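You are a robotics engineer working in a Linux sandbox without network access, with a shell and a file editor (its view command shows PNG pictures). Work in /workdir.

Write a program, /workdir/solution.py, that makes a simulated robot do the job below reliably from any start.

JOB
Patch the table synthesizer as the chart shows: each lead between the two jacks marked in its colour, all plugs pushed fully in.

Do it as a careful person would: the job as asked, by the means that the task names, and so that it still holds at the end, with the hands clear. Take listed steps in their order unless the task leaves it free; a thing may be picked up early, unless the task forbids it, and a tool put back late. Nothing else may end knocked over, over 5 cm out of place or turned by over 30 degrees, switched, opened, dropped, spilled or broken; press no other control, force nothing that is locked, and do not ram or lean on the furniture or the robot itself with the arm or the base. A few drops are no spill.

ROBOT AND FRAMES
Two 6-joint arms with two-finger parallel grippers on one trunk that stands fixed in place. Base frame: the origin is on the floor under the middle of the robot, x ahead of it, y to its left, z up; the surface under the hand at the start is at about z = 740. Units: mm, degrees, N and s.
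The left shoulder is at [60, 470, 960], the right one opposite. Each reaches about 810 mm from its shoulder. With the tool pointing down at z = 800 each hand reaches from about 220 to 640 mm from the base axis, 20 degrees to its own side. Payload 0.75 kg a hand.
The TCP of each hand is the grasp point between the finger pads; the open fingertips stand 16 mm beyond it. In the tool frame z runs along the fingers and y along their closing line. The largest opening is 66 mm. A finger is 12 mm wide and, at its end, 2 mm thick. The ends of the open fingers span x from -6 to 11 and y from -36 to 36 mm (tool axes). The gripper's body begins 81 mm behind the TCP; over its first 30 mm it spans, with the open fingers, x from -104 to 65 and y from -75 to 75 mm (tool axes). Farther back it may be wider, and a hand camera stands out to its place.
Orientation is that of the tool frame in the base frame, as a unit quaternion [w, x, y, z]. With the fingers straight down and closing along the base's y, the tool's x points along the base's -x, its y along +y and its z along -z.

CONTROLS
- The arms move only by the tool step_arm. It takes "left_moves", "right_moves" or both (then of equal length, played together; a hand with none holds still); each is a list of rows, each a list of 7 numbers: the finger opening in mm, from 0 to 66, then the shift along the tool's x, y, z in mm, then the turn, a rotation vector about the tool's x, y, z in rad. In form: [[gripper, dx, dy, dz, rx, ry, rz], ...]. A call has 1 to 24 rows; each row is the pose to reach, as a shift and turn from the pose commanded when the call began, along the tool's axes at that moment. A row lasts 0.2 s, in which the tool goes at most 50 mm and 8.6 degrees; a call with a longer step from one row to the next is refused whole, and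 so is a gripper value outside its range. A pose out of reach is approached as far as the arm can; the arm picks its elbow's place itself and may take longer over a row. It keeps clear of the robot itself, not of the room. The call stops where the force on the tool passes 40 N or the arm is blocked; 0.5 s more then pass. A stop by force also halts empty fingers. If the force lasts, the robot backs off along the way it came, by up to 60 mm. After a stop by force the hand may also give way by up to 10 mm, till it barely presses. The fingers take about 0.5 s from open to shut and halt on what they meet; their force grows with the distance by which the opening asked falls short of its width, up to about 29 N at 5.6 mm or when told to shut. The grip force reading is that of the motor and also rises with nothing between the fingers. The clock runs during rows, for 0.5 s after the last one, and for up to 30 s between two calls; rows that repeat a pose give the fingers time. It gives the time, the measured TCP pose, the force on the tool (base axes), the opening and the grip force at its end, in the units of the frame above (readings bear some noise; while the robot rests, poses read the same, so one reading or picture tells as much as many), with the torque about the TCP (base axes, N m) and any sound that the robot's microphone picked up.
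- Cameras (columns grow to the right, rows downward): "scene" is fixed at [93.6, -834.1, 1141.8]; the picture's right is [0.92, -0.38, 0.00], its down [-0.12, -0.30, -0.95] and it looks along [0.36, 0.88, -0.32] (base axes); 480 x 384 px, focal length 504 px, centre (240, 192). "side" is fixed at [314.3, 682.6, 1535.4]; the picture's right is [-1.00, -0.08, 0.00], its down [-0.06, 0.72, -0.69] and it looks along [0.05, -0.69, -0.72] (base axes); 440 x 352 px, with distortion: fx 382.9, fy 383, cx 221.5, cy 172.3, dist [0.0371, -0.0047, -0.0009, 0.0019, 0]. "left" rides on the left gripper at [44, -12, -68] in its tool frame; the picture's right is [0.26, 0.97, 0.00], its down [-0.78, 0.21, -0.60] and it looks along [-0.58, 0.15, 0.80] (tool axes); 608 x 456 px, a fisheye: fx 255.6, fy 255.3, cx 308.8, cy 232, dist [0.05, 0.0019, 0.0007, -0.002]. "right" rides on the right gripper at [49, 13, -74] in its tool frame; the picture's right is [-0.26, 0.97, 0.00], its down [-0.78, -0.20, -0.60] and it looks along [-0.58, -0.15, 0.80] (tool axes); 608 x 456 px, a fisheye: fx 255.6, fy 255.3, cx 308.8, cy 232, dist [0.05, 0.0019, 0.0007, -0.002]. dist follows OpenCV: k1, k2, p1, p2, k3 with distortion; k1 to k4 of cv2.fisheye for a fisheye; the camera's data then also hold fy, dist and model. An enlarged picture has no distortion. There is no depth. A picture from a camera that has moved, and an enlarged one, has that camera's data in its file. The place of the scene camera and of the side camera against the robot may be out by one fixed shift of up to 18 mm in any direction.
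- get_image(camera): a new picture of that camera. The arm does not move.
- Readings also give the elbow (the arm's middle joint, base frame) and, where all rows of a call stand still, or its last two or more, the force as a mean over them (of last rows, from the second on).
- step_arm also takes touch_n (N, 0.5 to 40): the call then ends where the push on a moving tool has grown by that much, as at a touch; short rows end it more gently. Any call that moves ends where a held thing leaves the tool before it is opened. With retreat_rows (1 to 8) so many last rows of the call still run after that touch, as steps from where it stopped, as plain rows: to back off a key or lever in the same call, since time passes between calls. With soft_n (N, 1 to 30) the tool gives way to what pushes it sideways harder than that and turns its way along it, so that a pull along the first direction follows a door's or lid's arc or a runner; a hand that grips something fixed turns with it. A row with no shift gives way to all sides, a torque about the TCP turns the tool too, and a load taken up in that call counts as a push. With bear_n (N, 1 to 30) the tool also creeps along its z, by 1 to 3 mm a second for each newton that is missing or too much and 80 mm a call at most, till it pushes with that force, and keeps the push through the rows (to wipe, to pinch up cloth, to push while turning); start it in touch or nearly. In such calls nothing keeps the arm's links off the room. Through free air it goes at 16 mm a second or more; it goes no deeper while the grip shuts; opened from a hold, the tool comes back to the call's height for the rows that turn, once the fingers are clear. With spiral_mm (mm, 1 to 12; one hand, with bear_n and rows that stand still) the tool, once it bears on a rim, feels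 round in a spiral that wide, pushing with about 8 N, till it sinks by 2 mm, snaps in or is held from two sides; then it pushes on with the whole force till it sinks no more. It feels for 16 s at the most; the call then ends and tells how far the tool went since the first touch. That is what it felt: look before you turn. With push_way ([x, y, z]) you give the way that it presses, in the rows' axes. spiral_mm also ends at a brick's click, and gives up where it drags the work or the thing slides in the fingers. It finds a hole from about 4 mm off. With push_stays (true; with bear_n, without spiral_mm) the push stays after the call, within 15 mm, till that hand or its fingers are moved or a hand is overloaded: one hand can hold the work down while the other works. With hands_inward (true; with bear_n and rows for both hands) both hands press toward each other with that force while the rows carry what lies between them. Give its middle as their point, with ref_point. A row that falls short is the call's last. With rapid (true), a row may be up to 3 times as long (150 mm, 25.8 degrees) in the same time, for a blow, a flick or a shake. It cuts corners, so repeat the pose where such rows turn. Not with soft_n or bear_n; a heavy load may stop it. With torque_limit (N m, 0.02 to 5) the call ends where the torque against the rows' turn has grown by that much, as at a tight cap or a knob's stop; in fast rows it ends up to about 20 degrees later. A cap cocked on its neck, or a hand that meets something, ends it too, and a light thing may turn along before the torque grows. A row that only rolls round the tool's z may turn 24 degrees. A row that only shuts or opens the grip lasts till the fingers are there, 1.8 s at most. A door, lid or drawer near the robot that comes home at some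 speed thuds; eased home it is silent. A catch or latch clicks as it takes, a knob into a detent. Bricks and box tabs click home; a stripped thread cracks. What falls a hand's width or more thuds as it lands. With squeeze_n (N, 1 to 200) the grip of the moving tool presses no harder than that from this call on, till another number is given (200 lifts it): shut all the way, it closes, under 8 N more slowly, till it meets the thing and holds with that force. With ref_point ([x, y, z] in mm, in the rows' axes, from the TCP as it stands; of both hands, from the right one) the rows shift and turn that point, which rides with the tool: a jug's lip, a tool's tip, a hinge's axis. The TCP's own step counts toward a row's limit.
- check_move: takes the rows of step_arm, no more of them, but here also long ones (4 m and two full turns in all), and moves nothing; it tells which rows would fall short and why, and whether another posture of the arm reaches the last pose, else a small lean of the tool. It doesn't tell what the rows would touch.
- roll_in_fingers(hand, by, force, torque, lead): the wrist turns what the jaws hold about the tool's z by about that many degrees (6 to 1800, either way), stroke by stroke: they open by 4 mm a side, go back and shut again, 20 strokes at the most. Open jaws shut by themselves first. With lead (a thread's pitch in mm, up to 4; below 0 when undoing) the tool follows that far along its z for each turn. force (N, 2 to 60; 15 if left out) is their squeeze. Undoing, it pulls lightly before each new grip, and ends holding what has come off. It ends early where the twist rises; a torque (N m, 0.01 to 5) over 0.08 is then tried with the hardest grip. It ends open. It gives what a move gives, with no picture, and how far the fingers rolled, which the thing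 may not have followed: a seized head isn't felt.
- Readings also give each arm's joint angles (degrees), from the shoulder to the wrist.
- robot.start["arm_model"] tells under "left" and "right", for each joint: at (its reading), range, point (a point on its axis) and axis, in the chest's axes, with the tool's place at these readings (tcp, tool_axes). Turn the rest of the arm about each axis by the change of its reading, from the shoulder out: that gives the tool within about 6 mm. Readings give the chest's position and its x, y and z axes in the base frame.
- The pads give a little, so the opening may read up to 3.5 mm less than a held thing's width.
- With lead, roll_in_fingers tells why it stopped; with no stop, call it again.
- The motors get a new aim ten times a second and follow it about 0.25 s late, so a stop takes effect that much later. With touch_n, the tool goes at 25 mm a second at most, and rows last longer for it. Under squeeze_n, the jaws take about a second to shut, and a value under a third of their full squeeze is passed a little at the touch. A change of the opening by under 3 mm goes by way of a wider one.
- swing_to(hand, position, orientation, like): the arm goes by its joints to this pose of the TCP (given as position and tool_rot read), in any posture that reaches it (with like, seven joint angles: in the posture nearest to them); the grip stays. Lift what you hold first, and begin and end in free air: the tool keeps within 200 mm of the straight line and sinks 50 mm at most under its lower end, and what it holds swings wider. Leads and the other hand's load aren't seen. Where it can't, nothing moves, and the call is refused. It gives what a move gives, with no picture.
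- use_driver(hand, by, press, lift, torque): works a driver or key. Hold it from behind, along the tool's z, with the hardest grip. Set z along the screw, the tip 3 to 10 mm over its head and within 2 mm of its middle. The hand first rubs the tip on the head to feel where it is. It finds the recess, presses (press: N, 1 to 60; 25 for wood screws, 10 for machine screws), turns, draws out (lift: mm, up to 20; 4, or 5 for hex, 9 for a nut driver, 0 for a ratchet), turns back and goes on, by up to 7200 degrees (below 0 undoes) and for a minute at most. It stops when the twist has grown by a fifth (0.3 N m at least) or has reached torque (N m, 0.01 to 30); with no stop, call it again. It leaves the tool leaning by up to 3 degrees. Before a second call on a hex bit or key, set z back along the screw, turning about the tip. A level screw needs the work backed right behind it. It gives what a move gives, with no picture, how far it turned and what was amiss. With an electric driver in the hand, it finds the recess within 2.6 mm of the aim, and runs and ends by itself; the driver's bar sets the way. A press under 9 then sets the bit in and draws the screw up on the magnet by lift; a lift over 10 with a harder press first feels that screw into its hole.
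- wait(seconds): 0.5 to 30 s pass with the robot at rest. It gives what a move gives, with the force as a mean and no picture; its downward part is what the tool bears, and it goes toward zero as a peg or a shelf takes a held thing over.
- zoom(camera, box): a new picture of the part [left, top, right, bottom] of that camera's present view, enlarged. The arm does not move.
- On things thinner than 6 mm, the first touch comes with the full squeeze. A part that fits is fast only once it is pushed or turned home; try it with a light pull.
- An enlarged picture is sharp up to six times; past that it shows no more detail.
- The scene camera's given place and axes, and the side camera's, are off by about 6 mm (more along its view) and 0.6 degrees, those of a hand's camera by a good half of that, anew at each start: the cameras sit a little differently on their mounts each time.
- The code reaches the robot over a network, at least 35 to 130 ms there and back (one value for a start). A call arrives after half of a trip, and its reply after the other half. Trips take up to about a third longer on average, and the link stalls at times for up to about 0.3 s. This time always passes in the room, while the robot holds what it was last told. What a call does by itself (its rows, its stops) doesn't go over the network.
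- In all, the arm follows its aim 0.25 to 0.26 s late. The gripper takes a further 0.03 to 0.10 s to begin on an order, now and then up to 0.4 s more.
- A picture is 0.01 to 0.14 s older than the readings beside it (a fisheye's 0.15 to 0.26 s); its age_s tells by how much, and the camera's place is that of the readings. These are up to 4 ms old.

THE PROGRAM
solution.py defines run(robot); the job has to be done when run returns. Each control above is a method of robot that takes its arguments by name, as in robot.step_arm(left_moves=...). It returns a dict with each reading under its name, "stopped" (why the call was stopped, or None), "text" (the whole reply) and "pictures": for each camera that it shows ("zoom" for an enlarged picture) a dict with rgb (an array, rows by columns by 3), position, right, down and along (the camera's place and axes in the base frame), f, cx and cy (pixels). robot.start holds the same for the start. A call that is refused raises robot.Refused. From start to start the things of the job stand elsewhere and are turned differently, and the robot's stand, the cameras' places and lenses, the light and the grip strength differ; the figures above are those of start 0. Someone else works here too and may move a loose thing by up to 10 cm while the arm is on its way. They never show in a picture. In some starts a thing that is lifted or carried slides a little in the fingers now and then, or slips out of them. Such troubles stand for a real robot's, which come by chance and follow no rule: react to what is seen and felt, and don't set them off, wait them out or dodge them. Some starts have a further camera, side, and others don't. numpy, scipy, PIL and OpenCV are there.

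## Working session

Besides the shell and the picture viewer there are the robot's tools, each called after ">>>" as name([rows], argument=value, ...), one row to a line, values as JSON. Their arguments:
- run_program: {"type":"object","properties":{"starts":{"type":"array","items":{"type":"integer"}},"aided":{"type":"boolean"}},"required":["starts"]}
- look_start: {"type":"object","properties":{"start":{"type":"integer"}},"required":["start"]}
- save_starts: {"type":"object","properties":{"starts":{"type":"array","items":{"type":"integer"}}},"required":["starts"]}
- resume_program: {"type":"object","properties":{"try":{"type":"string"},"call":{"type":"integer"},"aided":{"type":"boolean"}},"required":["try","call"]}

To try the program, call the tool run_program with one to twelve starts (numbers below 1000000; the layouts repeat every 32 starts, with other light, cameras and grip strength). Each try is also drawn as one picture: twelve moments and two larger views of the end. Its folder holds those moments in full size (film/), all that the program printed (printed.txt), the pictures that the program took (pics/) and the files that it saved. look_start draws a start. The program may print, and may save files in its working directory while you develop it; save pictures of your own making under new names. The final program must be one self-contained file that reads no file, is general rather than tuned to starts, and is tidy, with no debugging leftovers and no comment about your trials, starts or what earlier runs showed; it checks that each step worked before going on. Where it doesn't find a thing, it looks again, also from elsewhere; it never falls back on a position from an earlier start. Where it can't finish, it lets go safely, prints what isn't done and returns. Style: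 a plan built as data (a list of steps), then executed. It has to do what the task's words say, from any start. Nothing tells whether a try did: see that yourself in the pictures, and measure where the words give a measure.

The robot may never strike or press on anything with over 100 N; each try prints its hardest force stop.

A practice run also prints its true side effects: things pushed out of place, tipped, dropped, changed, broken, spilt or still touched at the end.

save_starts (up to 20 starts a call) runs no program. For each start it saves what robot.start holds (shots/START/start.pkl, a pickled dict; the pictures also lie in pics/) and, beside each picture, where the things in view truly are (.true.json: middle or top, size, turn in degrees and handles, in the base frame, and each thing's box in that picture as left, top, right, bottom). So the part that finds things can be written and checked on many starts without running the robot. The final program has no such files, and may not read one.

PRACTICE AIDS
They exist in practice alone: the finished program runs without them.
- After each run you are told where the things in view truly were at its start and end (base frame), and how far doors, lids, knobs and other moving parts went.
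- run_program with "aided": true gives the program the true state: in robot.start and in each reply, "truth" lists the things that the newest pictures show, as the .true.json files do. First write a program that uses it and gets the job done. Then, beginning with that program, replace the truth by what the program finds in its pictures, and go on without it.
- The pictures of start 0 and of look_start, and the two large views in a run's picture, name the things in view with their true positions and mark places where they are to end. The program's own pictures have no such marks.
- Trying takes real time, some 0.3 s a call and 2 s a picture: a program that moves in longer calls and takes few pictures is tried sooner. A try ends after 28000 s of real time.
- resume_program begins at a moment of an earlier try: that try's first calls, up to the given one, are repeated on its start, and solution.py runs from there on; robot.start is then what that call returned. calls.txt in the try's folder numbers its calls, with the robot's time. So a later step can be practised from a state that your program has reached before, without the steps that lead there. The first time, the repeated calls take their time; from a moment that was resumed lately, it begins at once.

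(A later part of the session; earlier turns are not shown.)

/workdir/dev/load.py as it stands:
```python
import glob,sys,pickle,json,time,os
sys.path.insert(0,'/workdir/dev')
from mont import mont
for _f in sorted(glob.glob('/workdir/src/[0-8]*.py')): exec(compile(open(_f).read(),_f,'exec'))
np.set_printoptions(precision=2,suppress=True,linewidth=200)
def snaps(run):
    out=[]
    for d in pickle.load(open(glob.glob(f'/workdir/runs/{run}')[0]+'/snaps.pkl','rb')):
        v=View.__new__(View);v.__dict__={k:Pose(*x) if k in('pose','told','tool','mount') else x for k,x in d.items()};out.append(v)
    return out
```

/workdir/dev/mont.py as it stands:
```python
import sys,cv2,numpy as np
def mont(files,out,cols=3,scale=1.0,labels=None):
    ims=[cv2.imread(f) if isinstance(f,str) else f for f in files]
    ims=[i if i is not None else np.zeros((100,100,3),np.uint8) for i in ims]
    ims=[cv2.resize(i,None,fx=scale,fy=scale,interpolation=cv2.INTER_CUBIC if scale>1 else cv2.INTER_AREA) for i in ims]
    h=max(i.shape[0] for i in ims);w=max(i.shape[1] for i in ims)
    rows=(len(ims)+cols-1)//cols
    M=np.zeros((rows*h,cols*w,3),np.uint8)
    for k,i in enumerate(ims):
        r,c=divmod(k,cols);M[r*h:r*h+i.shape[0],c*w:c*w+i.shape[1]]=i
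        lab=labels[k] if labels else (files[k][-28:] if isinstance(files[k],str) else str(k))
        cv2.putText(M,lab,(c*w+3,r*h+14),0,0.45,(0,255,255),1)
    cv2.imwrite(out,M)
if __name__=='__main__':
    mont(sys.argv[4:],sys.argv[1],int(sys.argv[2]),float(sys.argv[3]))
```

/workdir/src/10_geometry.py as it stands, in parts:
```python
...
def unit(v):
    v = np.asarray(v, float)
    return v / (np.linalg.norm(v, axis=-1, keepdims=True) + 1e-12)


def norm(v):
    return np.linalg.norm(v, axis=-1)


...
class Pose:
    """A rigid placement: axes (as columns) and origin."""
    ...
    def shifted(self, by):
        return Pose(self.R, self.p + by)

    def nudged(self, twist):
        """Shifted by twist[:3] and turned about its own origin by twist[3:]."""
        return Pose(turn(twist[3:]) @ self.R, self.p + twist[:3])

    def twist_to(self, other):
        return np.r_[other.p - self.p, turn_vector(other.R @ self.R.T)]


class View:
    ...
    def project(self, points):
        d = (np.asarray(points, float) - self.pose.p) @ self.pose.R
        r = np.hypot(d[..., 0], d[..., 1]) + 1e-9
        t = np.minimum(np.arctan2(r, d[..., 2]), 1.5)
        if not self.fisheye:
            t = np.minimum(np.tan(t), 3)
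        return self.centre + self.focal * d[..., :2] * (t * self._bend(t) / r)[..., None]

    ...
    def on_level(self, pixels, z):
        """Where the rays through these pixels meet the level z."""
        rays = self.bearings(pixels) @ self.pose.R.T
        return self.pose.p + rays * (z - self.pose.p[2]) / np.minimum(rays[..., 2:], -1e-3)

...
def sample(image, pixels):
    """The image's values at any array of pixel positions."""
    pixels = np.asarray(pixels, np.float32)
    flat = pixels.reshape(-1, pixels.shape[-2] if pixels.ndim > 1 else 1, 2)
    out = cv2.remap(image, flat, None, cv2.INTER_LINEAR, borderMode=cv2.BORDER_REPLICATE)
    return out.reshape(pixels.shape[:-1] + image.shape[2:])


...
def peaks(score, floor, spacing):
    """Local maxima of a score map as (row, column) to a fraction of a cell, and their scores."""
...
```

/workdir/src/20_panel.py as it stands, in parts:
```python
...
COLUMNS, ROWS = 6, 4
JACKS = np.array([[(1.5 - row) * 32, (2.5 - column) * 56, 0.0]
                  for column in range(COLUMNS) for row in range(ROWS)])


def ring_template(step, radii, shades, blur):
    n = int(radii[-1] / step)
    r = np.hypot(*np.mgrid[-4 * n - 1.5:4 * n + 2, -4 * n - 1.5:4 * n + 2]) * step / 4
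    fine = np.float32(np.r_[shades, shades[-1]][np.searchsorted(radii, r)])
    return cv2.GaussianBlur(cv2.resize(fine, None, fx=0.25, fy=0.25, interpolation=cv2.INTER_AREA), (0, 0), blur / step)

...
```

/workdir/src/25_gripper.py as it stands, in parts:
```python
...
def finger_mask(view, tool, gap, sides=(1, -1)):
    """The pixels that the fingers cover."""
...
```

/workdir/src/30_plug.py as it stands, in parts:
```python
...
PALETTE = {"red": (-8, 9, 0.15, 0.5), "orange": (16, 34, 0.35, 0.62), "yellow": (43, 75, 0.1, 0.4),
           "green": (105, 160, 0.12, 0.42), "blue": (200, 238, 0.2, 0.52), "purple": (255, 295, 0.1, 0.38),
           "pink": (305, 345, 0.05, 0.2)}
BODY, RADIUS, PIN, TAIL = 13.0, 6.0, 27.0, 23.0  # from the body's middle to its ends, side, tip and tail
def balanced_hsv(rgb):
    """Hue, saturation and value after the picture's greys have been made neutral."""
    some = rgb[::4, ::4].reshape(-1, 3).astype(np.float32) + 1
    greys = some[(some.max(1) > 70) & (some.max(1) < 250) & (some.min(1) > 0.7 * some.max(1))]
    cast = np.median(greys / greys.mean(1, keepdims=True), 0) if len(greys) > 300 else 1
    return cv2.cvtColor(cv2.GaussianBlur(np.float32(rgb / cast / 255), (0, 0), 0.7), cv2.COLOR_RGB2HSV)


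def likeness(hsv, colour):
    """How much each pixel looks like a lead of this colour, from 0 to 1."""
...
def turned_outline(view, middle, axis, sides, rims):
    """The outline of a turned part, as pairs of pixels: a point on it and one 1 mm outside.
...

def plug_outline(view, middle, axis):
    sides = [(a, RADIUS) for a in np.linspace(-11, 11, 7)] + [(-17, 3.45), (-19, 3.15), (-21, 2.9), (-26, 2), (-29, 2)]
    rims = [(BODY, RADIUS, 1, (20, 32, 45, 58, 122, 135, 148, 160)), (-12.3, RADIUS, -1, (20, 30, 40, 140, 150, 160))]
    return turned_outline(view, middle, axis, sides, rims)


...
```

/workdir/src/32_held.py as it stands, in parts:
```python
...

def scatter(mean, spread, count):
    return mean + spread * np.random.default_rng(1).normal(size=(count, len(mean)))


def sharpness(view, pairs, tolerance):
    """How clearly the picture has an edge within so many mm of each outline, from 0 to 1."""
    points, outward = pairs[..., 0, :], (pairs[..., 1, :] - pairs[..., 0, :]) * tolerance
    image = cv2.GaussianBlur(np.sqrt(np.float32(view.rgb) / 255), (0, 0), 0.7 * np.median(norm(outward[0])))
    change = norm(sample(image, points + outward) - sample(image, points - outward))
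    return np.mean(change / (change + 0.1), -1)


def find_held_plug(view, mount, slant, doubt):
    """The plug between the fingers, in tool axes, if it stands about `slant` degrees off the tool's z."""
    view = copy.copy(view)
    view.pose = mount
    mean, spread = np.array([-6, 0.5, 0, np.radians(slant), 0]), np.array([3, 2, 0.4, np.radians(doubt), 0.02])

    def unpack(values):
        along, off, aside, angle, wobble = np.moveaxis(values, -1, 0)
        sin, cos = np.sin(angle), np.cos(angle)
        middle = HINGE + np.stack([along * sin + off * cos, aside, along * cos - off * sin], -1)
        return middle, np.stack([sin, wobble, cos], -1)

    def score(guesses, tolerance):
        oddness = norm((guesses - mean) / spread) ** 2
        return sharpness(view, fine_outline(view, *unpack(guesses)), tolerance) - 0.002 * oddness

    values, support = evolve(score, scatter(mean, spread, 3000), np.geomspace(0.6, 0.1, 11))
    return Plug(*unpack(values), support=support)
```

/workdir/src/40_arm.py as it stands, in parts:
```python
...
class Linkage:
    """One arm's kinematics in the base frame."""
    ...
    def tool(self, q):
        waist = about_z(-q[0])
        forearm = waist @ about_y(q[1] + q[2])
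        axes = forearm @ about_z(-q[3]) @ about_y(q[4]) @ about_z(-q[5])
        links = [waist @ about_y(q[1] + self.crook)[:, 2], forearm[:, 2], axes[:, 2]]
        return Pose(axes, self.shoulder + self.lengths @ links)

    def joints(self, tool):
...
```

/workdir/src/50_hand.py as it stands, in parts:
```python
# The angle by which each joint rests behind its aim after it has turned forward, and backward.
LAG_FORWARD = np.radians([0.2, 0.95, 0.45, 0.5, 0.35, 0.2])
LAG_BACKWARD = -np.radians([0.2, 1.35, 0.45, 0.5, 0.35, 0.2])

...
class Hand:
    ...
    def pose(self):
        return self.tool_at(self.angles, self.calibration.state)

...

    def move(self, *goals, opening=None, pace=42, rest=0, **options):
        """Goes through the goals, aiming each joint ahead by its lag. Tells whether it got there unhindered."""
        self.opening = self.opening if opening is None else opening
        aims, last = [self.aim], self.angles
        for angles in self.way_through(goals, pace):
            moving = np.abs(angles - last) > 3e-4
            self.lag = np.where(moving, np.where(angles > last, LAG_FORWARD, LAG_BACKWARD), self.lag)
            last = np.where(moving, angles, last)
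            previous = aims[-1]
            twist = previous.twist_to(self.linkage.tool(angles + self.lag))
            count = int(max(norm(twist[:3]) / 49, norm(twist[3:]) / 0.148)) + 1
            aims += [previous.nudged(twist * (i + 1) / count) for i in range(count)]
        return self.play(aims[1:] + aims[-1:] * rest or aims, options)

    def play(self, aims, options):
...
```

```bash
cd /workdir && cat > dev/lagfit4.py <<'E'
from load import *
from scipy.optimize import least_squares
allr=[]
for st in (14,2,29):
  D,model=pickle.load(open(f'/workdir/runs/011_start{st}/lag.pkl','rb'))
  for name in ('left','right'):
    L=Linkage(model[name],[0,0,960]);
    if st==14: print(np.degrees(L.limits).tolist())
    d=[x for x in D if x[0]==name][:93]
    def res(p):
        off=Pose().nudged(p[:6]*[1,1,1,.01,.01,.01]);F=np.radians(p[6:12]);out=[]
        for i,x in enumerate(d):
            q=x[1].copy();B=np.radians([0,p[12+i//31*2],p[13+i//31*2],0,0,0])
            for a in x[2]:
                a=L.joints(off@L.tool(a).shifted([-340,0,-1000]) .shifted(off.R.T@[340,0,1000]))
                q=np.clip(q,a-B-F,a-B+F)
            e=L.tool(q).twist_to(L.tool(x[3]));out.append(np.r_[e[:3],np.degrees(e[3:])*4])
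        return np.array(out)
    r=least_squares(lambda p:res(p).ravel(),np.r_[np.zeros(6),.15,1,.4,.2,.2,.1,np.zeros(6)],max_nfev=8,diff_step=None,x_scale=0.1)
    e=res(r.x);e[:,3:]/=4
    print(st,name,r.x[:6],r.x[6:12],r.x[12:],'std',e.std(0),'ac',np.array([np.corrcoef(e[1:,k],e[:-1,k])[0,1] for k in range(6)]))
    allr.append(e.reshape(3,31,6)[:,1:].reshape(-1,6,6))
a=np.concatenate(allr)
print(a.std(0))
E
cd dev && time python3 lagfit4.py
```

```text
[[-175.0, 175.0], [-104.0, 70.0], [2.0, 178.0], [-175.0, 175.0], [-105.00000000000001, 126.0], [-175.0, 175.0]]
14 left [-1.3   1.28 12.61 -1.85 -1.39  0.16] [0.13 1.09 0.37 0.12 0.2  0.08] [-1.56  0.09 -1.49  0.22 -1.84  0.16] std [0.83 0.82 1.12 0.15 0.17 0.13] ac [ 0.47  0.45  0.16 -0.19 -0.02 -0.07]
[[-175.0, 175.0], [-104.0, 70.0], [2.0, 178.0], [-175.0, 175.0], [-105.00000000000001, 126.0], [-175.0, 175.0]]
14 right [-0.99 -1.09  8.47  1.05 -0.91 -0.11] [0.13 1.01 0.4  0.15 0.23 0.08] [-1.32  0.01 -1.16  0.22 -1.55  0.21] std [0.88 0.69 1.19 0.15 0.19 0.14] ac [ 0.43  0.21  0.32  0.09  0.07 -0.03]
2 left [ 0.18 -0.36 10.5  -1.88 -0.74  0.17] [0.14 0.98 0.37 0.16 0.22 0.15] [-1.17 -0.24 -0.87 -0.17 -1.24 -0.2 ] std [0.74 0.93 1.08 0.13 0.14 0.14] ac [0.4  0.4  0.09 0.08 0.22 0.24]
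2 right [ 0.51 -0.43  8.81  1.18 -1.33 -0.16] [0.12 0.94 0.36 0.13 0.13 0.09] [-1.13 -0.15 -0.93 -0.11 -1.1  -0.39] std [0.85 0.83 1.08 0.15 0.17 0.15] ac [ 0.38  0.39  0.27  0.03 -0.    0.22]
29 left [-0.11  1.15 14.18 -2.32 -1.37  0.1 ] [0.17 0.95 0.44 0.08 0.17 0.1 ] [-1.3  -0.19 -1.1  -0.15 -1.46 -0.22] std [0.64 0.63 0.93 0.15 0.17 0.15] ac [ 0.27  0.13  0.05  0.08 -0.04 -0.02]
29 right [-0.26 -0.34  5.93  0.36 -1.51 -0.09] [0.13 0.95 0.39 0.13 0.21 0.08] [-1.13 -0.18 -1.07  0.01 -1.38 -0.13] std [0.57 0.66 0.84 0.13 0.15 0.13] ac [ 0.39  0.31  0.21  0.08  0.02 -0.08]
[[0.79 0.79 1.21 0.15 0.19 0.14]
 [0.65 0.83 1.06 0.13 0.16 0.14]
 [0.8  0.79 1.09 0.13 0.15 0.14]
 [0.81 0.8  1.03 0.15 0.16 0.13]
 [0.82 0.75 1.   0.14 0.16 0.14]
 [0.61 0.59 0.8  0.16 0.16 0.13]]
real	0m25.461s
user	0m29.470s
sys	0m0.098s
```

```bash
cd /workdir && cat dev/mont.py && cat > dev/t5.py <<'E'
from load import *
import PIL.Image as I
fs=sorted(glob.glob('/workdir/runs/010_start14/pics/*.png'));print([os.path.basename(f) for f in fs])
ims=[np.array(I.open(f).convert('RGB')) for f in fs]
V=snaps('010_start14');print([(v.n,v.by) for v in V])
E
cd dev && python3 t5.py
```

```text
import sys,cv2,numpy as np
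def mont(files,out,cols=3,scale=1.0,labels=None):
    ims=[cv2.imread(f) if isinstance(f,str) else f for f in files]
    ims=[i if i is not None else np.zeros((100,100,3),np.uint8) for i in ims]
    ims=[cv2.resize(i,None,fx=scale,fy=scale,interpolation=cv2.INTER_CUBIC if scale>1 else cv2.INTER_AREA) for i in ims]
    h=max(i.shape[0] for i in ims);w=max(i.shape[1] for i in ims)
    rows=(len(ims)+cols-1)//cols
    M=np.zeros((rows*h,cols*w,3),np.uint8)
    for k,i in enumerate(ims):
        r,c=divmod(k,cols);M[r*h:r*h+i.shape[0],c*w:c*w+i.shape[1]]=i
        lab=labels[k] if labels else (files[k][-28:] if isinstance(files[k],str) else str(k))
        cv2.putText(M,lab,(c*w+3,r*h+14),0,0.45,(0,255,255),1)
    cv2.imwrite(out,M)
if __name__=='__main__':
    mont(sys.argv[4:],sys.argv[1],int(sys.argv[2]),float(sys.argv[3]))
['000_left.png', '000_right.png', '000_scene.png', '000_side.png', '004_left.png', '007_left.png', '008_zoom.png', '010_left.png', '013_left.png', '015_left.png', '017_zoom.png', '020_zoom.png', '024_zoom.png', '027_left.png', '031_zoom.png', '032_zoom.png', '038_left.png', '039_zoom.png', '041_left.png', '042_zoom.png', '046_zoom.png', '047_zoom.png', '056_left.png', '057_zoom.png', '058_zoom.png', '061_zoom.png', '063_left.png', '064_zoom.png', '065_zoom.png', '067_left.png', '068_zoom.png']
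[(4, 'calib'), (6, 'calib'), (7, 'find_fingertips'), (9, 'calib'), (11, 'calib'), (13, 'experiment'), (15, 'pick'), (17, 'pick'), (21, 'pick'), (23, 'pivot'), (28, 'held'), (33, 'experiment'), (34, 'held'), (36, 'experiment'), (37, 'held'), (40, 'held'), (49, 'experiment'), (50, 'held'), (53, 'held'), (55, 'experiment'), (56, 'experiment'), (59, 'experiment')]
```

View /workdir/runs/010_start14/film.png

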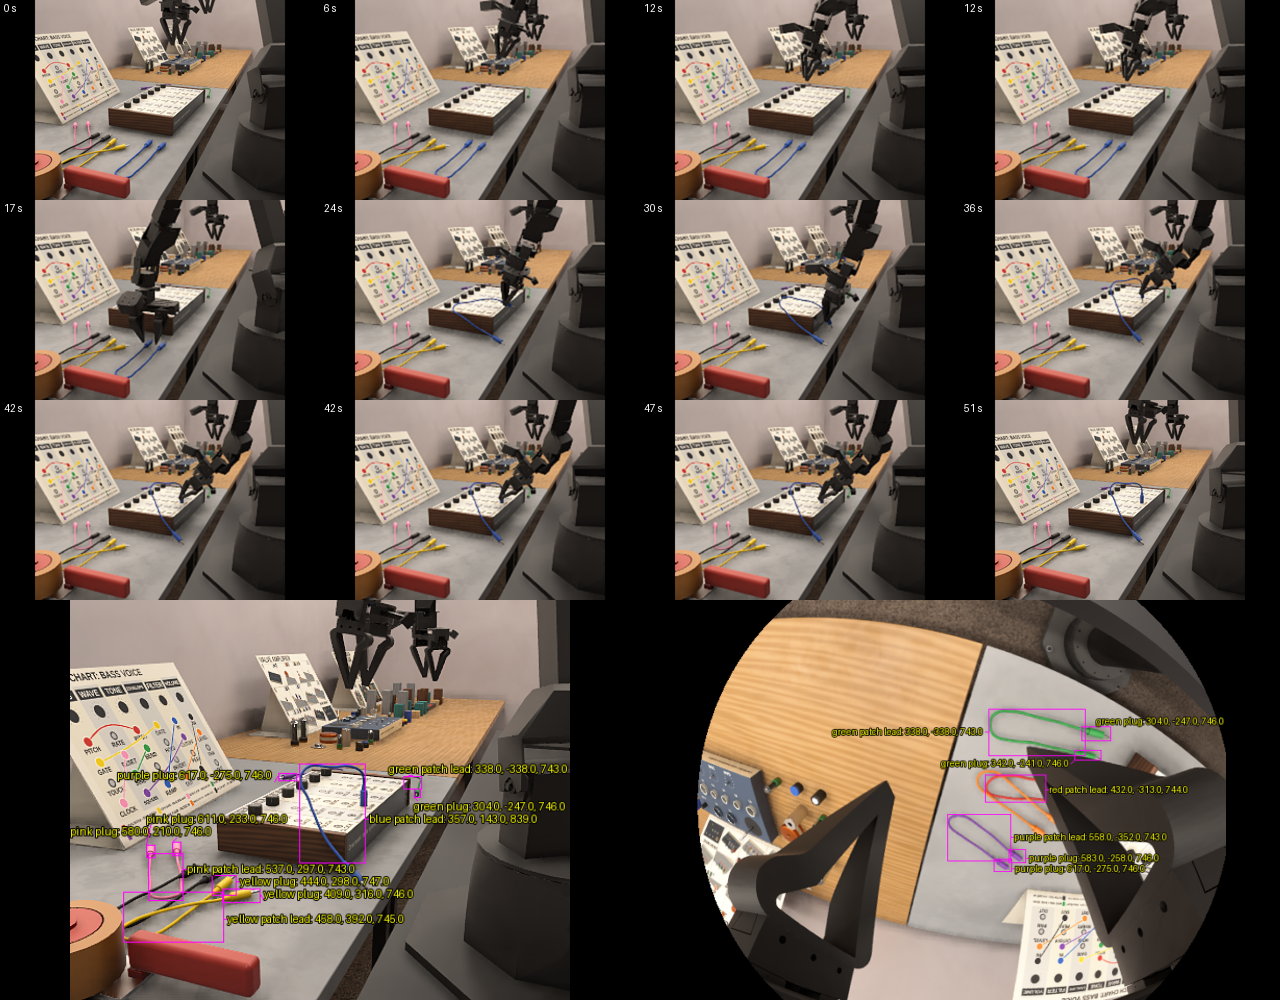

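```bash
cd /workdir/runs/010_start14/pics && python3 /workdir/dev/mont.py /workdir/view/a.png 3 0.8 004_left.png 015_left.png 017_zoom.png 020_zoom.png 027_left.png 041_left.png 046_zoom.png 057_zoom.png 067_left.png
```

```text
(no output)
```

View /workdir/view/a.png

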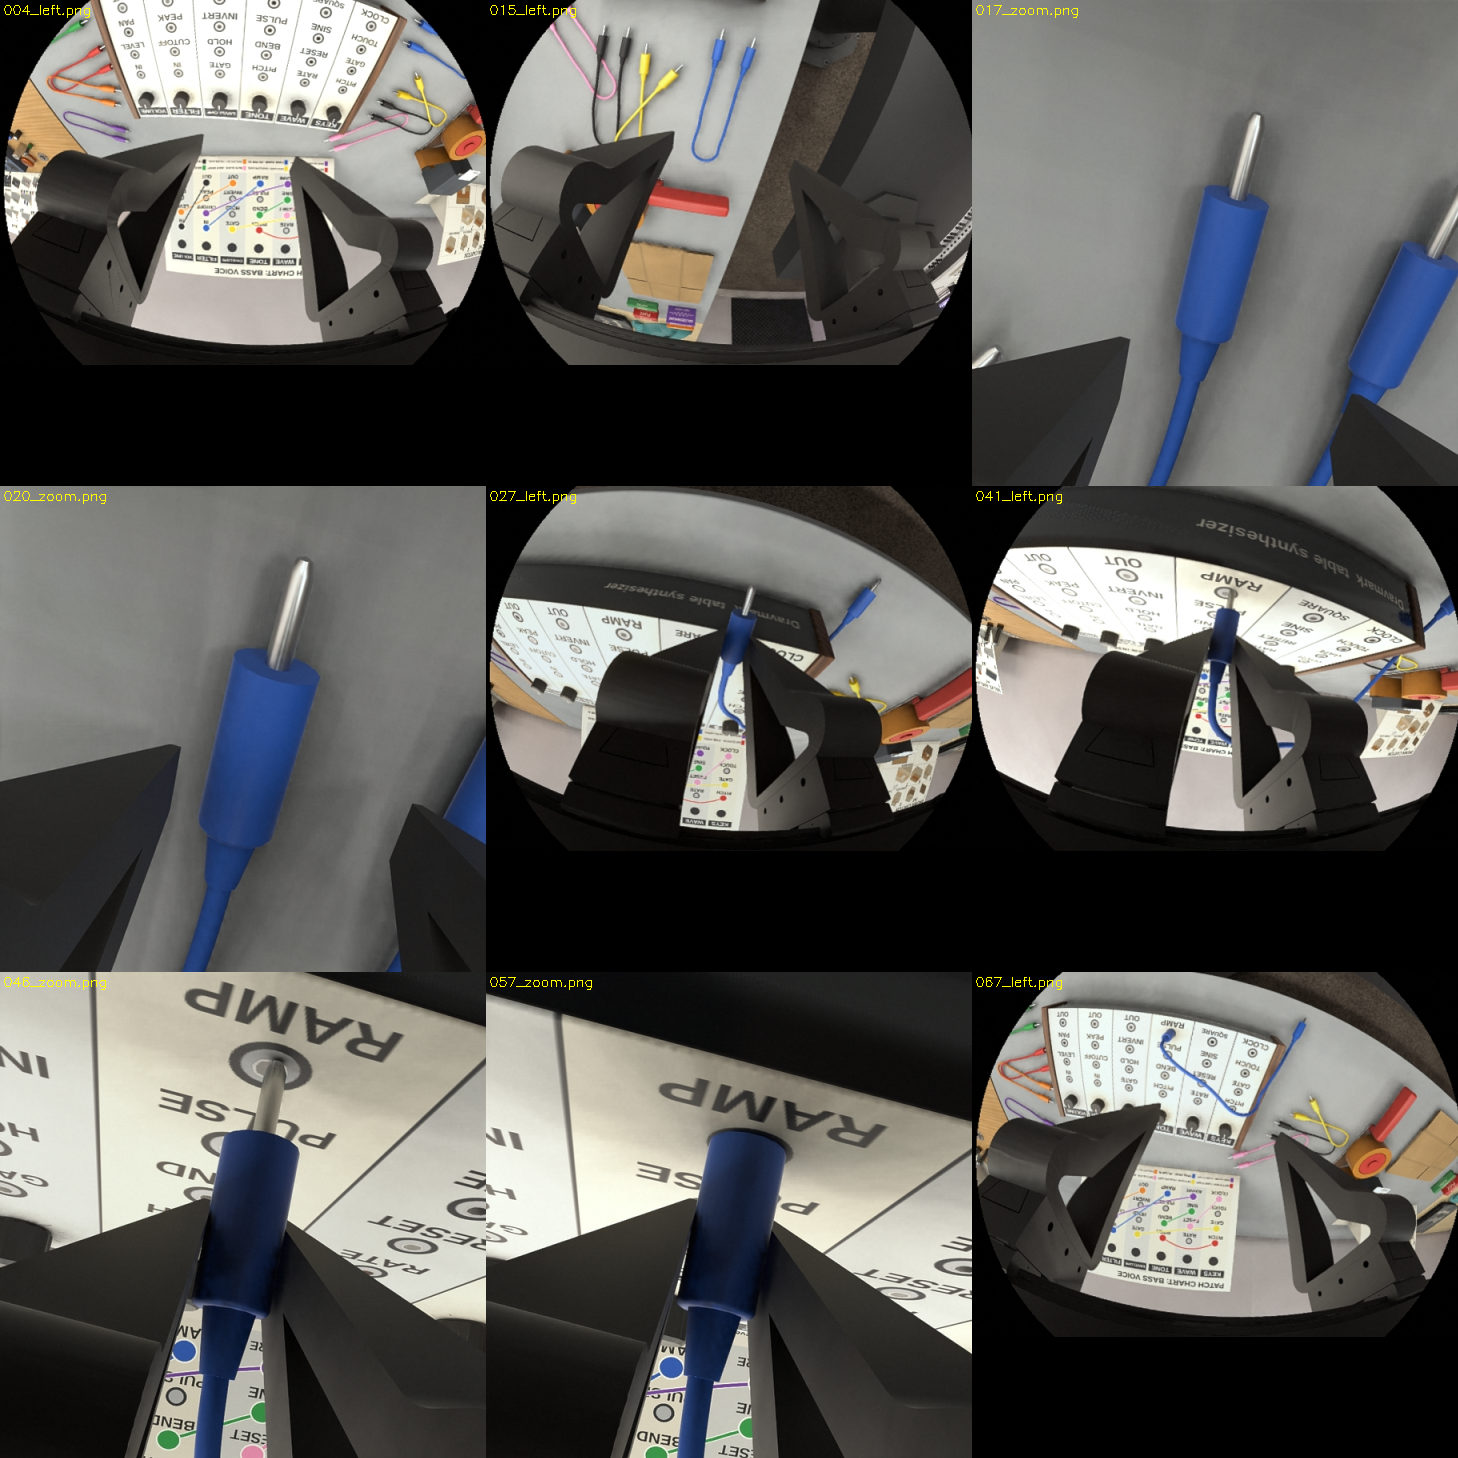

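```bash
cd /workdir/dev && cat > t5.py <<'E'
from load import *
ims=[]
for s in (0,4,9,16,30,31):
    S=pickle.load(open(f'/workdir/runs/007_start{s}/snaps.pkl','rb'))[0]
    for tag,hand,pic,r,truth in S:
        if tag=='chartz': ims.append(pic['rgb'][...,::-1]);print(s,pic['position'],pic['f'],r['left_position'])
mont(ims,'/workdir/view/a.png',3,0.8)
for s in range(32):
    out={}
    for f in glob.glob(f'/workdir/shots/{s}/pics/*.true.json'):
        t=json.load(open(f))
        for x in (t if isinstance(t,list) else t.get('things',t)):
            n=x.get('name')
            if 'chart' in n or 'synth' in n: out[n]={k:v for k,v in x.items() if k not in('name','box')}
    if s<32: print(s,out)
E
python3 t5.py | cut -c1-330
```

```text
0 [363.4  61.1 957.5] 272.8 [443.4, 73.3, 941.0]
4 [352.7  56.9 971.6] 272.8 [439.9, 70.4, 953.8]
9 [372.8  71.4 963.1] 272.8 [459.9, 84.4, 945.6]
16 [377.3  75.7 966.3] 272.8 [465.0, 90.0, 949.4]
30 [354.7  54.9 963. ] 272.8 [440.4, 67.5, 945.8]
31 [360.9  54.1 964. ] 272.8 [446.7, 67.6, 946.6]
0 {}
1 {}
2 {}
3 {}
4 {}
5 {}
6 {}
7 {}
8 {}
9 {}
10 {}
11 {}
12 {}
13 {}
14 {}
15 {}
16 {}
17 {}
18 {}
19 {}
20 {}
21 {}
22 {}
23 {}
24 {}
25 {}
26 {}
27 {}
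28 {}
29 {}
30 {}
31 {}
```

View /workdir/view/a.png

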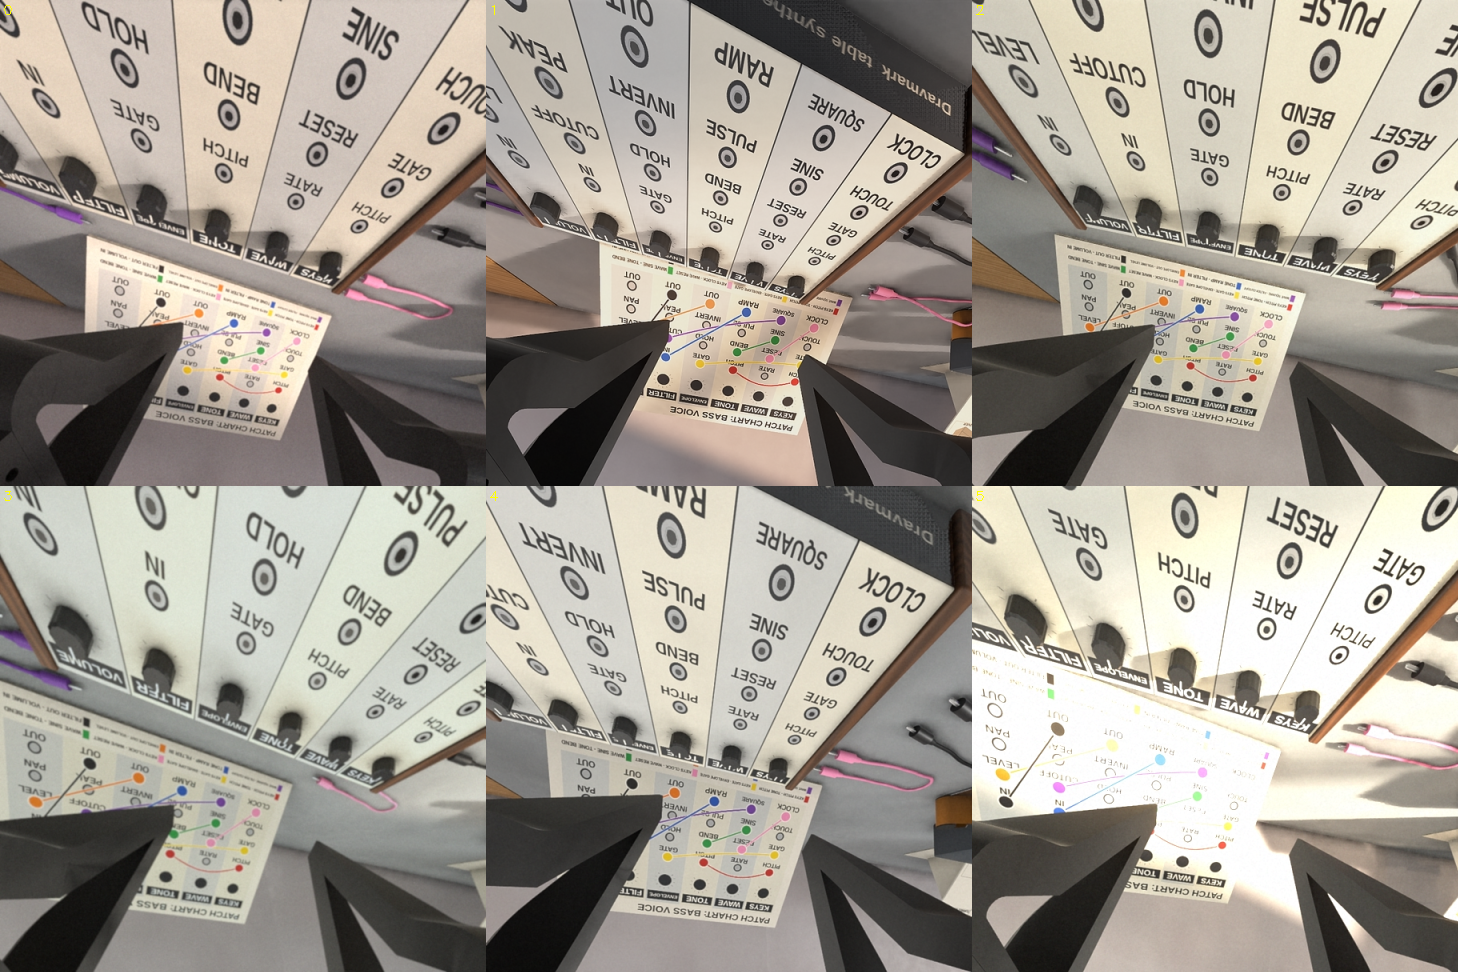

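```bash
cd /workdir && mkdir -p old && cp -r src old/src1 && python3 - <<'E'
import re
p='src/30_plug.py';s=open(p).read()
i=s.index('def plug_outline')
s=s[:i]+'''def coloured_outline(view, middle, axis):
    sides = [(a, RADIUS) for a in np.linspace(-11, 11, 7)] + [(-16, 3.6), (-19, 3.15), (-22, 2.75), (-26, 2), (-29, 2)]
    rims = [(BODY, RADIUS, 1, (20, 32, 45, 58, 122, 135, 148, 160)), (-12.3, RADIUS, -1, (20, 30, 40, 140, 150, 160))]
    return turned_outline(view, middle, axis, sides, rims)


def fine_outline(view, middle, axis):
    """The outline of a plug so near that its pin and the steps of its body show."""
    sides = ([(a, 1.75) for a in np.linspace(17, 24.5, 7)] + [(26, 1.3)] + [(a, RADIUS) for a in np.linspace(-11, 12, 10)]
             + [(a, 5.82 + 0.14 * a) for a in np.linspace(-22, -16, 5)])
    rims = [(PIN, 0.9, 1, (50, 75, 105, 130)), (BODY, RADIUS, 1, (20, 30, 40, 50, 60, 120, 130, 140, 150, 160)),
            (-12.3, RADIUS, -1, (15, 25, 35, 45, 135, 145, 155, 165)), (-TAIL, 2.6, -1, (25, 155))]
    return turned_outline(view, middle, axis, sides, rims)


class Plug:
    """A plug's place: the middle of its body and the direction of its pin."""

    def __init__(self, middle, axis, support=0.0):
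        self.middle, self.axis, self.support = np.array(middle, float), unit(axis), support

    def at(self, along):
        return self.middle + np.multiply.outer(along, self.axis)


def contrast(field, pairs, tolerance):
    """How much higher the field is so many mm inside each outline than outside it. NaN is unseen."""
    points, outward = pairs[..., 0, :], (pairs[..., 1, :] - pairs[..., 0, :]) * tolerance
    return np.nan_to_num(sample(field, points - outward) - sample(field, points + outward), nan=0.2).mean(-1)


def unrest(middles, axes):
    """How unlikely it is that plugs rest like this: sunk in, afloat or with the pin raised."""
    ends = middles[..., None, :] + np.array([[-BODY], [BODY], [PIN]]) * axes[..., None, :]
    radii = np.array([RADIUS, RADIUS, 1]) * np.hypot(axes[..., :1], axes[..., 1:2])
    height = np.min(ends[..., 2] - radii - ground_under(ends), -1)
    dip = -axes[..., 2]
    return (0.001 * np.minimum(height + 1, 0) ** 2 + 0.04 * np.tanh(np.maximum(height - 1, 0) / 12)
            + 0.02 * np.tanh(3 * np.abs(dip)) + 0.3 * np.minimum(dip, 0) ** 2)


def fit_plug(view, field, middle, bearing, dip):
    """The plug that best explains the field near this guess."""
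    sight = middle - view.pose.p
    grain = norm(sight) / view.focal[0]

    def unpack(values):
        turned, dipped = bearing + values[..., 4], dip + values[..., 5]
        axis = np.stack([np.cos(turned) * np.cos(dipped), np.sin(turned) * np.cos(dipped), -np.sin(dipped)], -1)
        return middle + values[..., :3] + values[..., 3:4] * unit(sight), axis

    def score(guesses, tolerance):
        plugs = unpack(guesses)
        return contrast(field, coloured_outline(view, *plugs), tolerance) - min(1, 0.3 + grain) * unrest(*plugs)

    values, support = evolve(score, scatter(np.zeros(6), [2, 2, 2, 8, 0.15, 0.25], 600),
                             np.geomspace(2, 0.3 + 1.2 * grain, 10), 200)
    return Plug(*unpack(values), support)


def find_plugs(view, field, plausible):
    """The loose plugs that the field shows at plausible places, the surest first."""
    thickness = cv2.distanceTransform(np.uint8(np.nan_to_num(field) > 0.5), cv2.DIST_L2, 5)
    cells, radii = peaks(cv2.GaussianBlur(thickness, (0, 0), 1), 1.8, 7)
    pixels = cells[:, ::-1]
    spots = view.on_level(pixels, RADIUS)
    spots = np.where(ground_under(spots)[:, None] < 0, view.on_level(pixels, TABLE + RADIUS), spots)
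    sizes = (radii + 0.5) * norm(spots - view.pose.p) / view.focal[0]
    bearings, dips, along, aside = (a.ravel() for a in np.meshgrid(np.arange(24) * np.pi / 12, (0, 0.55, 1.1), (-6, 0, 6), (0,)))
    axes = np.column_stack([np.cos(bearings) * np.cos(dips), np.sin(bearings) * np.cos(dips), -np.sin(dips)])
    guesses = []
    for spot in spots[(sizes > 3.6) & (sizes < 16) & plausible(spots)]:
        sight = spot - view.pose.p
        middles = spot + along[:, None] * axes + np.outer(18 * dips, sight / sight[2])
        scores = contrast(field, coloured_outline(view, middles, axes), 2.5)
        best = np.argmax(scores)
        guesses.append((scores[best], middles[best], bearings[best], dips[best]))
    plugs = []
    for score, middle, bearing, dip in sorted(guesses, key=lambda guess: -guess[0])[:8]:
        taken = [norm(np.cross(plug.at([-6, 6]) - middle, unit(middle - view.pose.p))).min() < 7 for plug in plugs]
        if score > 0.35 and not any(taken) and len(plugs) < 3:
            plugs.append(max((fit_plug(view, field, middle, bearing + flip, dip) for flip in (0, np.pi)),
                             key=lambda plug: plug.support))
    return sorted((plug for plug in plugs if plug.support > 0.4), key=lambda plug: -plug.support)
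'''
open(p,'w').write(s+'\n\n')
p='src/32_held.py';s=open(p).read()
s=s[s.index('def sharpness'):].replace('np.geomspace(0.6, 0.1, 11))','np.geomspace(0.6, 0.1, 11), 500)').replace('support=support','support')
open(p,'w').write(s)
open('src/12_search.py','w').write('''def scatter(mean, spread, count):
    return mean + spread * np.random.default_rng(1).normal(size=(count, len(mean)))


def evolve(score, guesses, tolerances, brood):
    """Breeds guesses toward the best score(guesses, tolerance) as the tolerance shrinks."""
    rng = np.random.default_rng(0)
    for stage, tolerance in enumerate(tolerances):
        scores = score(guesses, tolerance)
        best = guesses[np.argsort(-scores)[:brood // (stage + 3)]]
        a, b, c = best[rng.integers(len(best), size=(3, brood))]
        guesses = np.r_[best, a + (b - c) * rng.uniform(0.1, 0.8, (brood, 1))]
    return best[:4].mean(0), scores.max()


''')
p='src/20_panel.py';s=open(p).read()
s=s.replace('''for row in range(ROWS)])
''','''for row in range(ROWS)])
TABLE, FRONT, BACK, FLANK = -55.5, -71.0, 124.0, 182.0


def ground_under(points):
    x, y = points[..., 0], points[..., 1]
    return np.where((x > FRONT) & (x < BACK) & (np.abs(y) < FLANK), 0, TABLE)
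''',1)
open(p,'w').write(s)
p='src/50_hand.py';s=open(p).read()
s=s.replace('[0.2, 0.95, 0.45, 0.5, 0.35, 0.2]','[0.14, 0.75, 0.38, 0.13, 0.2, 0.1]').replace('[0.2, 1.35, 0.45, 0.5, 0.35, 0.2]','[0.14, 1.25, 0.38, 0.13, 0.2, 0.1]')
s=s.replace('pace=42, rest=0, **options):','pace=42, rest=0, free=True, **options):')
s=s.replace('''        return self.play(aims[1:] + aims[-1:] * rest or aims, options)
''','''        unhindered = self.play(aims[1:] + aims[-1:] * rest or aims, options)
        miss = self.linkage.tool(last).twist_to(self.reading)
        if unhindered and goals and free and norm(miss[:3]) < 12:
            self.aim = self.aim.nudged(0.35 * miss)
        return unhindered
''')
open(p,'w').write(s)
E
cat > dev/t_find.py <<'E'
from load import *
COL=list(PALETTE)+['black']
def draw(im,v,p,c=(255,255,255),k=1):
    for q in coloured_outline(v,p.middle,p.axis)[:,0]: cv2.circle(im,tuple(int(x) for x in q*k+k/2),1,c,-1)
    a,b=v.project(p.at([13,27]))*k+k/2;cv2.line(im,tuple(map(int,a)),tuple(map(int,b)),(0,255,255),1)
    cv2.putText(im,'%.2f z%d d%d'%(p.support,p.middle[2],np.degrees(np.arcsin(-p.axis[2]))),tuple(map(int,b)),0,.35,(0,0,0),1)
if __name__=='__main__':
  ims=[]
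  for r in sys.argv[1:]:
    for v in snaps(r)[5:8]:
        hsv=balanced_hsv(v.rgb);m=finger_mask(v,v.tool,v.gap);im=v.rgb[...,::-1].copy()
        for c in COL if v.fisheye else ['blue']:
            t=time.time();f=likeness(hsv,c);f[m]=np.nan
            ps=find_plugs(v,f,lambda s:(np.abs(s[:,1])<450)&(s[:,0]>-200)&(s[:,0]<280))
            for p in ps: draw(im,v,p);print(r,v.n,c,p.middle,p.axis,'%.2f'%p.support,'%.2f'%(time.time()-t))
        ims.append(im)
  mont(ims,'/workdir/view/a.png',3,.85)
E
cd dev && python3 t_find.py 010_start14 010_start2 010_start29
```

```text
010_start14 13 yellow [ 40.88 283.67 -24.64] [ 0.24 -0.77 -0.59] 0.93 0.16
010_start14 13 yellow [  7.81 295.36 -15.66] [-0.26 -0.48 -0.84] 0.93 0.16
010_start14 13 yellow [ 36.95 329.85 -23.73] [ 0.32  0.3  -0.9 ] 0.62 0.16
010_start14 13 blue [-74.61 253.62 -41.08] [-0.09 -0.83 -0.55] 0.97 0.11
010_start14 13 blue [-38.85 253.29 -38.84] [ 0.03 -0.79 -0.62] 0.97 0.12
010_start14 13 pink [194.58 240.95 -38.22] [ 0.73 -0.16 -0.66] 0.83 0.17
010_start14 13 pink [166.31 219.26 -38.62] [ 0.67 -0.2  -0.71] 0.76 0.17
010_start14 13 pink [101.78 286.1  -33.66] [ 0.53  0.15 -0.84] 0.56 0.17
010_start14 13 black [ 63.65 266.64 -16.44] [ 0.28 -0.56 -0.78] 0.73 0.10
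010_start14 13 black [106.62 266.82 -36.9 ] [ 0.28 -0.73 -0.62] 0.72 0.10
010_start14 15 blue [-38.06 251.96 -49.16] [ 0. -1. -0.] 1.00 0.11
010_start14 15 blue [-69.18 242.4  -32.7 ] [-0.37  0.43 -0.82] 0.47 0.11
010_start14 17 blue [-38.75 252.46 -50.15] [ 0. -1. -0.] 1.00 0.06
010_start2 13 yellow [ 47.82 290.67 -16.68] [ 0.2  -0.83 -0.52] 0.92 0.17
010_start2 13 yellow [ 13.83 290.14 -13.61] [ 0.18 -0.73 -0.66] 0.92 0.17
010_start2 13 yellow [ 52.36 359.55 -30.31] [ 0.34  0.03 -0.94] 0.46 0.17
010_start2 13 blue [-36.78 246.16 -42.51] [ 0.03 -0.9  -0.43] 0.97 0.10
010_start2 13 blue [-73.26 245.38 -40.71] [-0.03 -0.87 -0.49] 0.97 0.10
010_start2 13 pink [234.06 275.29 -41.08] [ 0.62 -0.5  -0.61] 0.66 0.18
010_start2 13 pink [193.72 244.02 -42.57] [ 0.43 -0.75 -0.51] 0.60 0.18
010_start2 13 pink [199.15 287.31 -42.53] [ 0.6   0.63 -0.49] 0.55 0.19
010_start2 13 black [100.25 253.52  -3.15] [ 0.47 -0.71 -0.52] 0.77 0.11
010_start2 13 black [ 70.89 248.83  -5.52] [ 0.4  -0.75 -0.52] 0.73 0.11
010_start2 15 blue [-73.51 244.02 -49.13] [ 0.02 -1.    0.  ] 1.00 0.07
010_start2 17 blue [-74.34 244.24 -49.6 ] [ 0.01 -1.    0.  ] 1.00 0.06
010_start29 13 yellow [ 22.48 282.57 -13.66] [ 0.19 -0.65 -0.73] 0.93 0.10
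010_start29 13 yellow [ -8.35 286.21 -22.83] [ 0.05 -0.78 -0.62] 0.92 0.10
010_start29 13 blue [-90.29 292.62 -36.23] [-0.03 -0.67 -0.74] 0.96 0.10
010_start29 13 blue [-54.49 296.2  -35.67] [ 0.07 -0.65 -0.76] 0.95 0.11
010_start29 13 pink [199.59 250.81 -38.79] [ 0.77  0.21 -0.6 ] 0.89 0.16
010_start29 13 pink [248.79 290.68 -39.39] [ 0.76  0.08 -0.65] 0.78 0.16
010_start29 13 pink [200.75 255.83 -37.69] [ 0.55 -0.47 -0.69] 0.67 0.16
010_start29 13 black [107.09 240.22 -28.38] [ 0.25 -0.87 -0.42] 0.76 0.10
010_start29 13 black [ 66.56 240.44 -16.13] [ 0.25 -0.82 -0.51] 0.69 0.11
010_start29 15 blue [-54.34 298.18 -49.49] [ 0.05 -0.9  -0.44] 0.86 0.17
010_start29 15 blue [-84.91 294.24 -29.27] [-0.32  0.18 -0.93] 0.44 0.17
010_start29 15 blue [-88.04 291.44 -39.69] [-0.25 -0.54 -0.8 ] 0.43 0.17
010_start29 17 blue [-54.3  297.94 -49.06] [ 0.09 -1.   -0.01] 1.00 0.06
```

```bash
cd /workdir && sed -i 's/min(1, 0.3 + grain) \* unrest/(0.5 + 2.5 * grain) * unrest/; s/0.3 + 1.2 \* grain, 10/0.12 + 0.7 * grain, 12/' src/30_plug.py && cd dev && python3 t_find.py 010_start14 010_start2 010_start29
```

```text
010_start14 13 yellow [  7.15 295.   -13.08] [-0.26 -0.47 -0.84] 0.61 0.19
010_start14 13 yellow [ 43.02 284.48 -30.87] [ 0.2  -0.83 -0.52] 0.59 0.19
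010_start14 13 blue [-74.91 253.65 -43.2 ] [-0.09 -0.88 -0.48] 0.75 0.13
010_start14 13 blue [-38.35 253.43 -48.61] [ 0.01 -0.98 -0.19] 0.75 0.13
010_start14 13 pink [191.57 240.72 -35.48] [ 0.73 -0.09 -0.68] 0.48 0.19
010_start14 13 pink [163.06 219.09 -35.65] [ 0.68 -0.13 -0.72] 0.44 0.20
010_start14 13 black [106.84 266.66 -36.76] [ 0.29 -0.71 -0.64] 0.45 0.12
010_start14 13 black [ 71.43 267.58 -32.19] [ 0.31 -0.58 -0.75] 0.43 0.12
010_start14 15 blue [-38.06 252.04 -49.54] [ 0.01 -1.   -0.02] 0.89 0.13
010_start14 17 blue [-38.61 251.84 -49.18] [ 0. -1.  0.] 0.79 0.07
010_start2 13 yellow [ 11.37 288.73  -4.59] [ 0.2  -0.64 -0.74] 0.61 0.19
010_start2 13 yellow [ 45.89 290.15 -12.02] [ 0.25 -0.76 -0.6 ] 0.60 0.19
010_start2 13 blue [-73.81 245.21 -45.45] [-0.02 -0.93 -0.35] 0.72 0.12
010_start2 13 blue [-36.73 245.94 -42.54] [ 0.04 -0.9  -0.43] 0.72 0.12
010_start2 13 black [131.62 252.42 -47.15] [ 0.22 -0.97 -0.11] 0.49 0.13
010_start2 13 black [ 94.98 246.34 -47.57] [ 0.18 -0.98 -0.08] 0.46 0.13
010_start2 15 blue [-73.49 244.02 -49.09] [ 0.02 -1.   -0.01] 0.87 0.07
010_start2 17 blue [-74.28 244.15 -49.86] [ 0.01 -1.   -0.05] 0.87 0.06
010_start29 13 yellow [ -9.71 285.37 -15.88] [ 0.07 -0.7  -0.71] 0.61 0.12
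010_start29 13 yellow [ 23.34 283.07 -16.68] [ 0.16 -0.7  -0.69] 0.60 0.12
010_start29 13 blue [-92.45 295.04 -50.41] [ 0.1  -0.99  0.03] 0.72 0.12
010_start29 13 blue [-54.44 296.11 -35.57] [ 0.07 -0.66 -0.75] 0.70 0.12
010_start29 13 pink [200.61 250.95 -39.18] [ 0.77  0.22 -0.6 ] 0.49 0.18
010_start29 13 pink [245.63 289.71 -38.48] [ 0.79  0.11 -0.6 ] 0.41 0.18
010_start29 13 black [117.88 239.26 -45.48] [ 0.1  -0.96 -0.25] 0.45 0.11
010_start29 13 black [ 83.   238.09 -46.19] [ 0.11 -0.97 -0.21] 0.43 0.11
010_start29 17 blue [-54.83 298.57 -52.83] [ 0.05 -0.94 -0.34] 0.49 0.07
```

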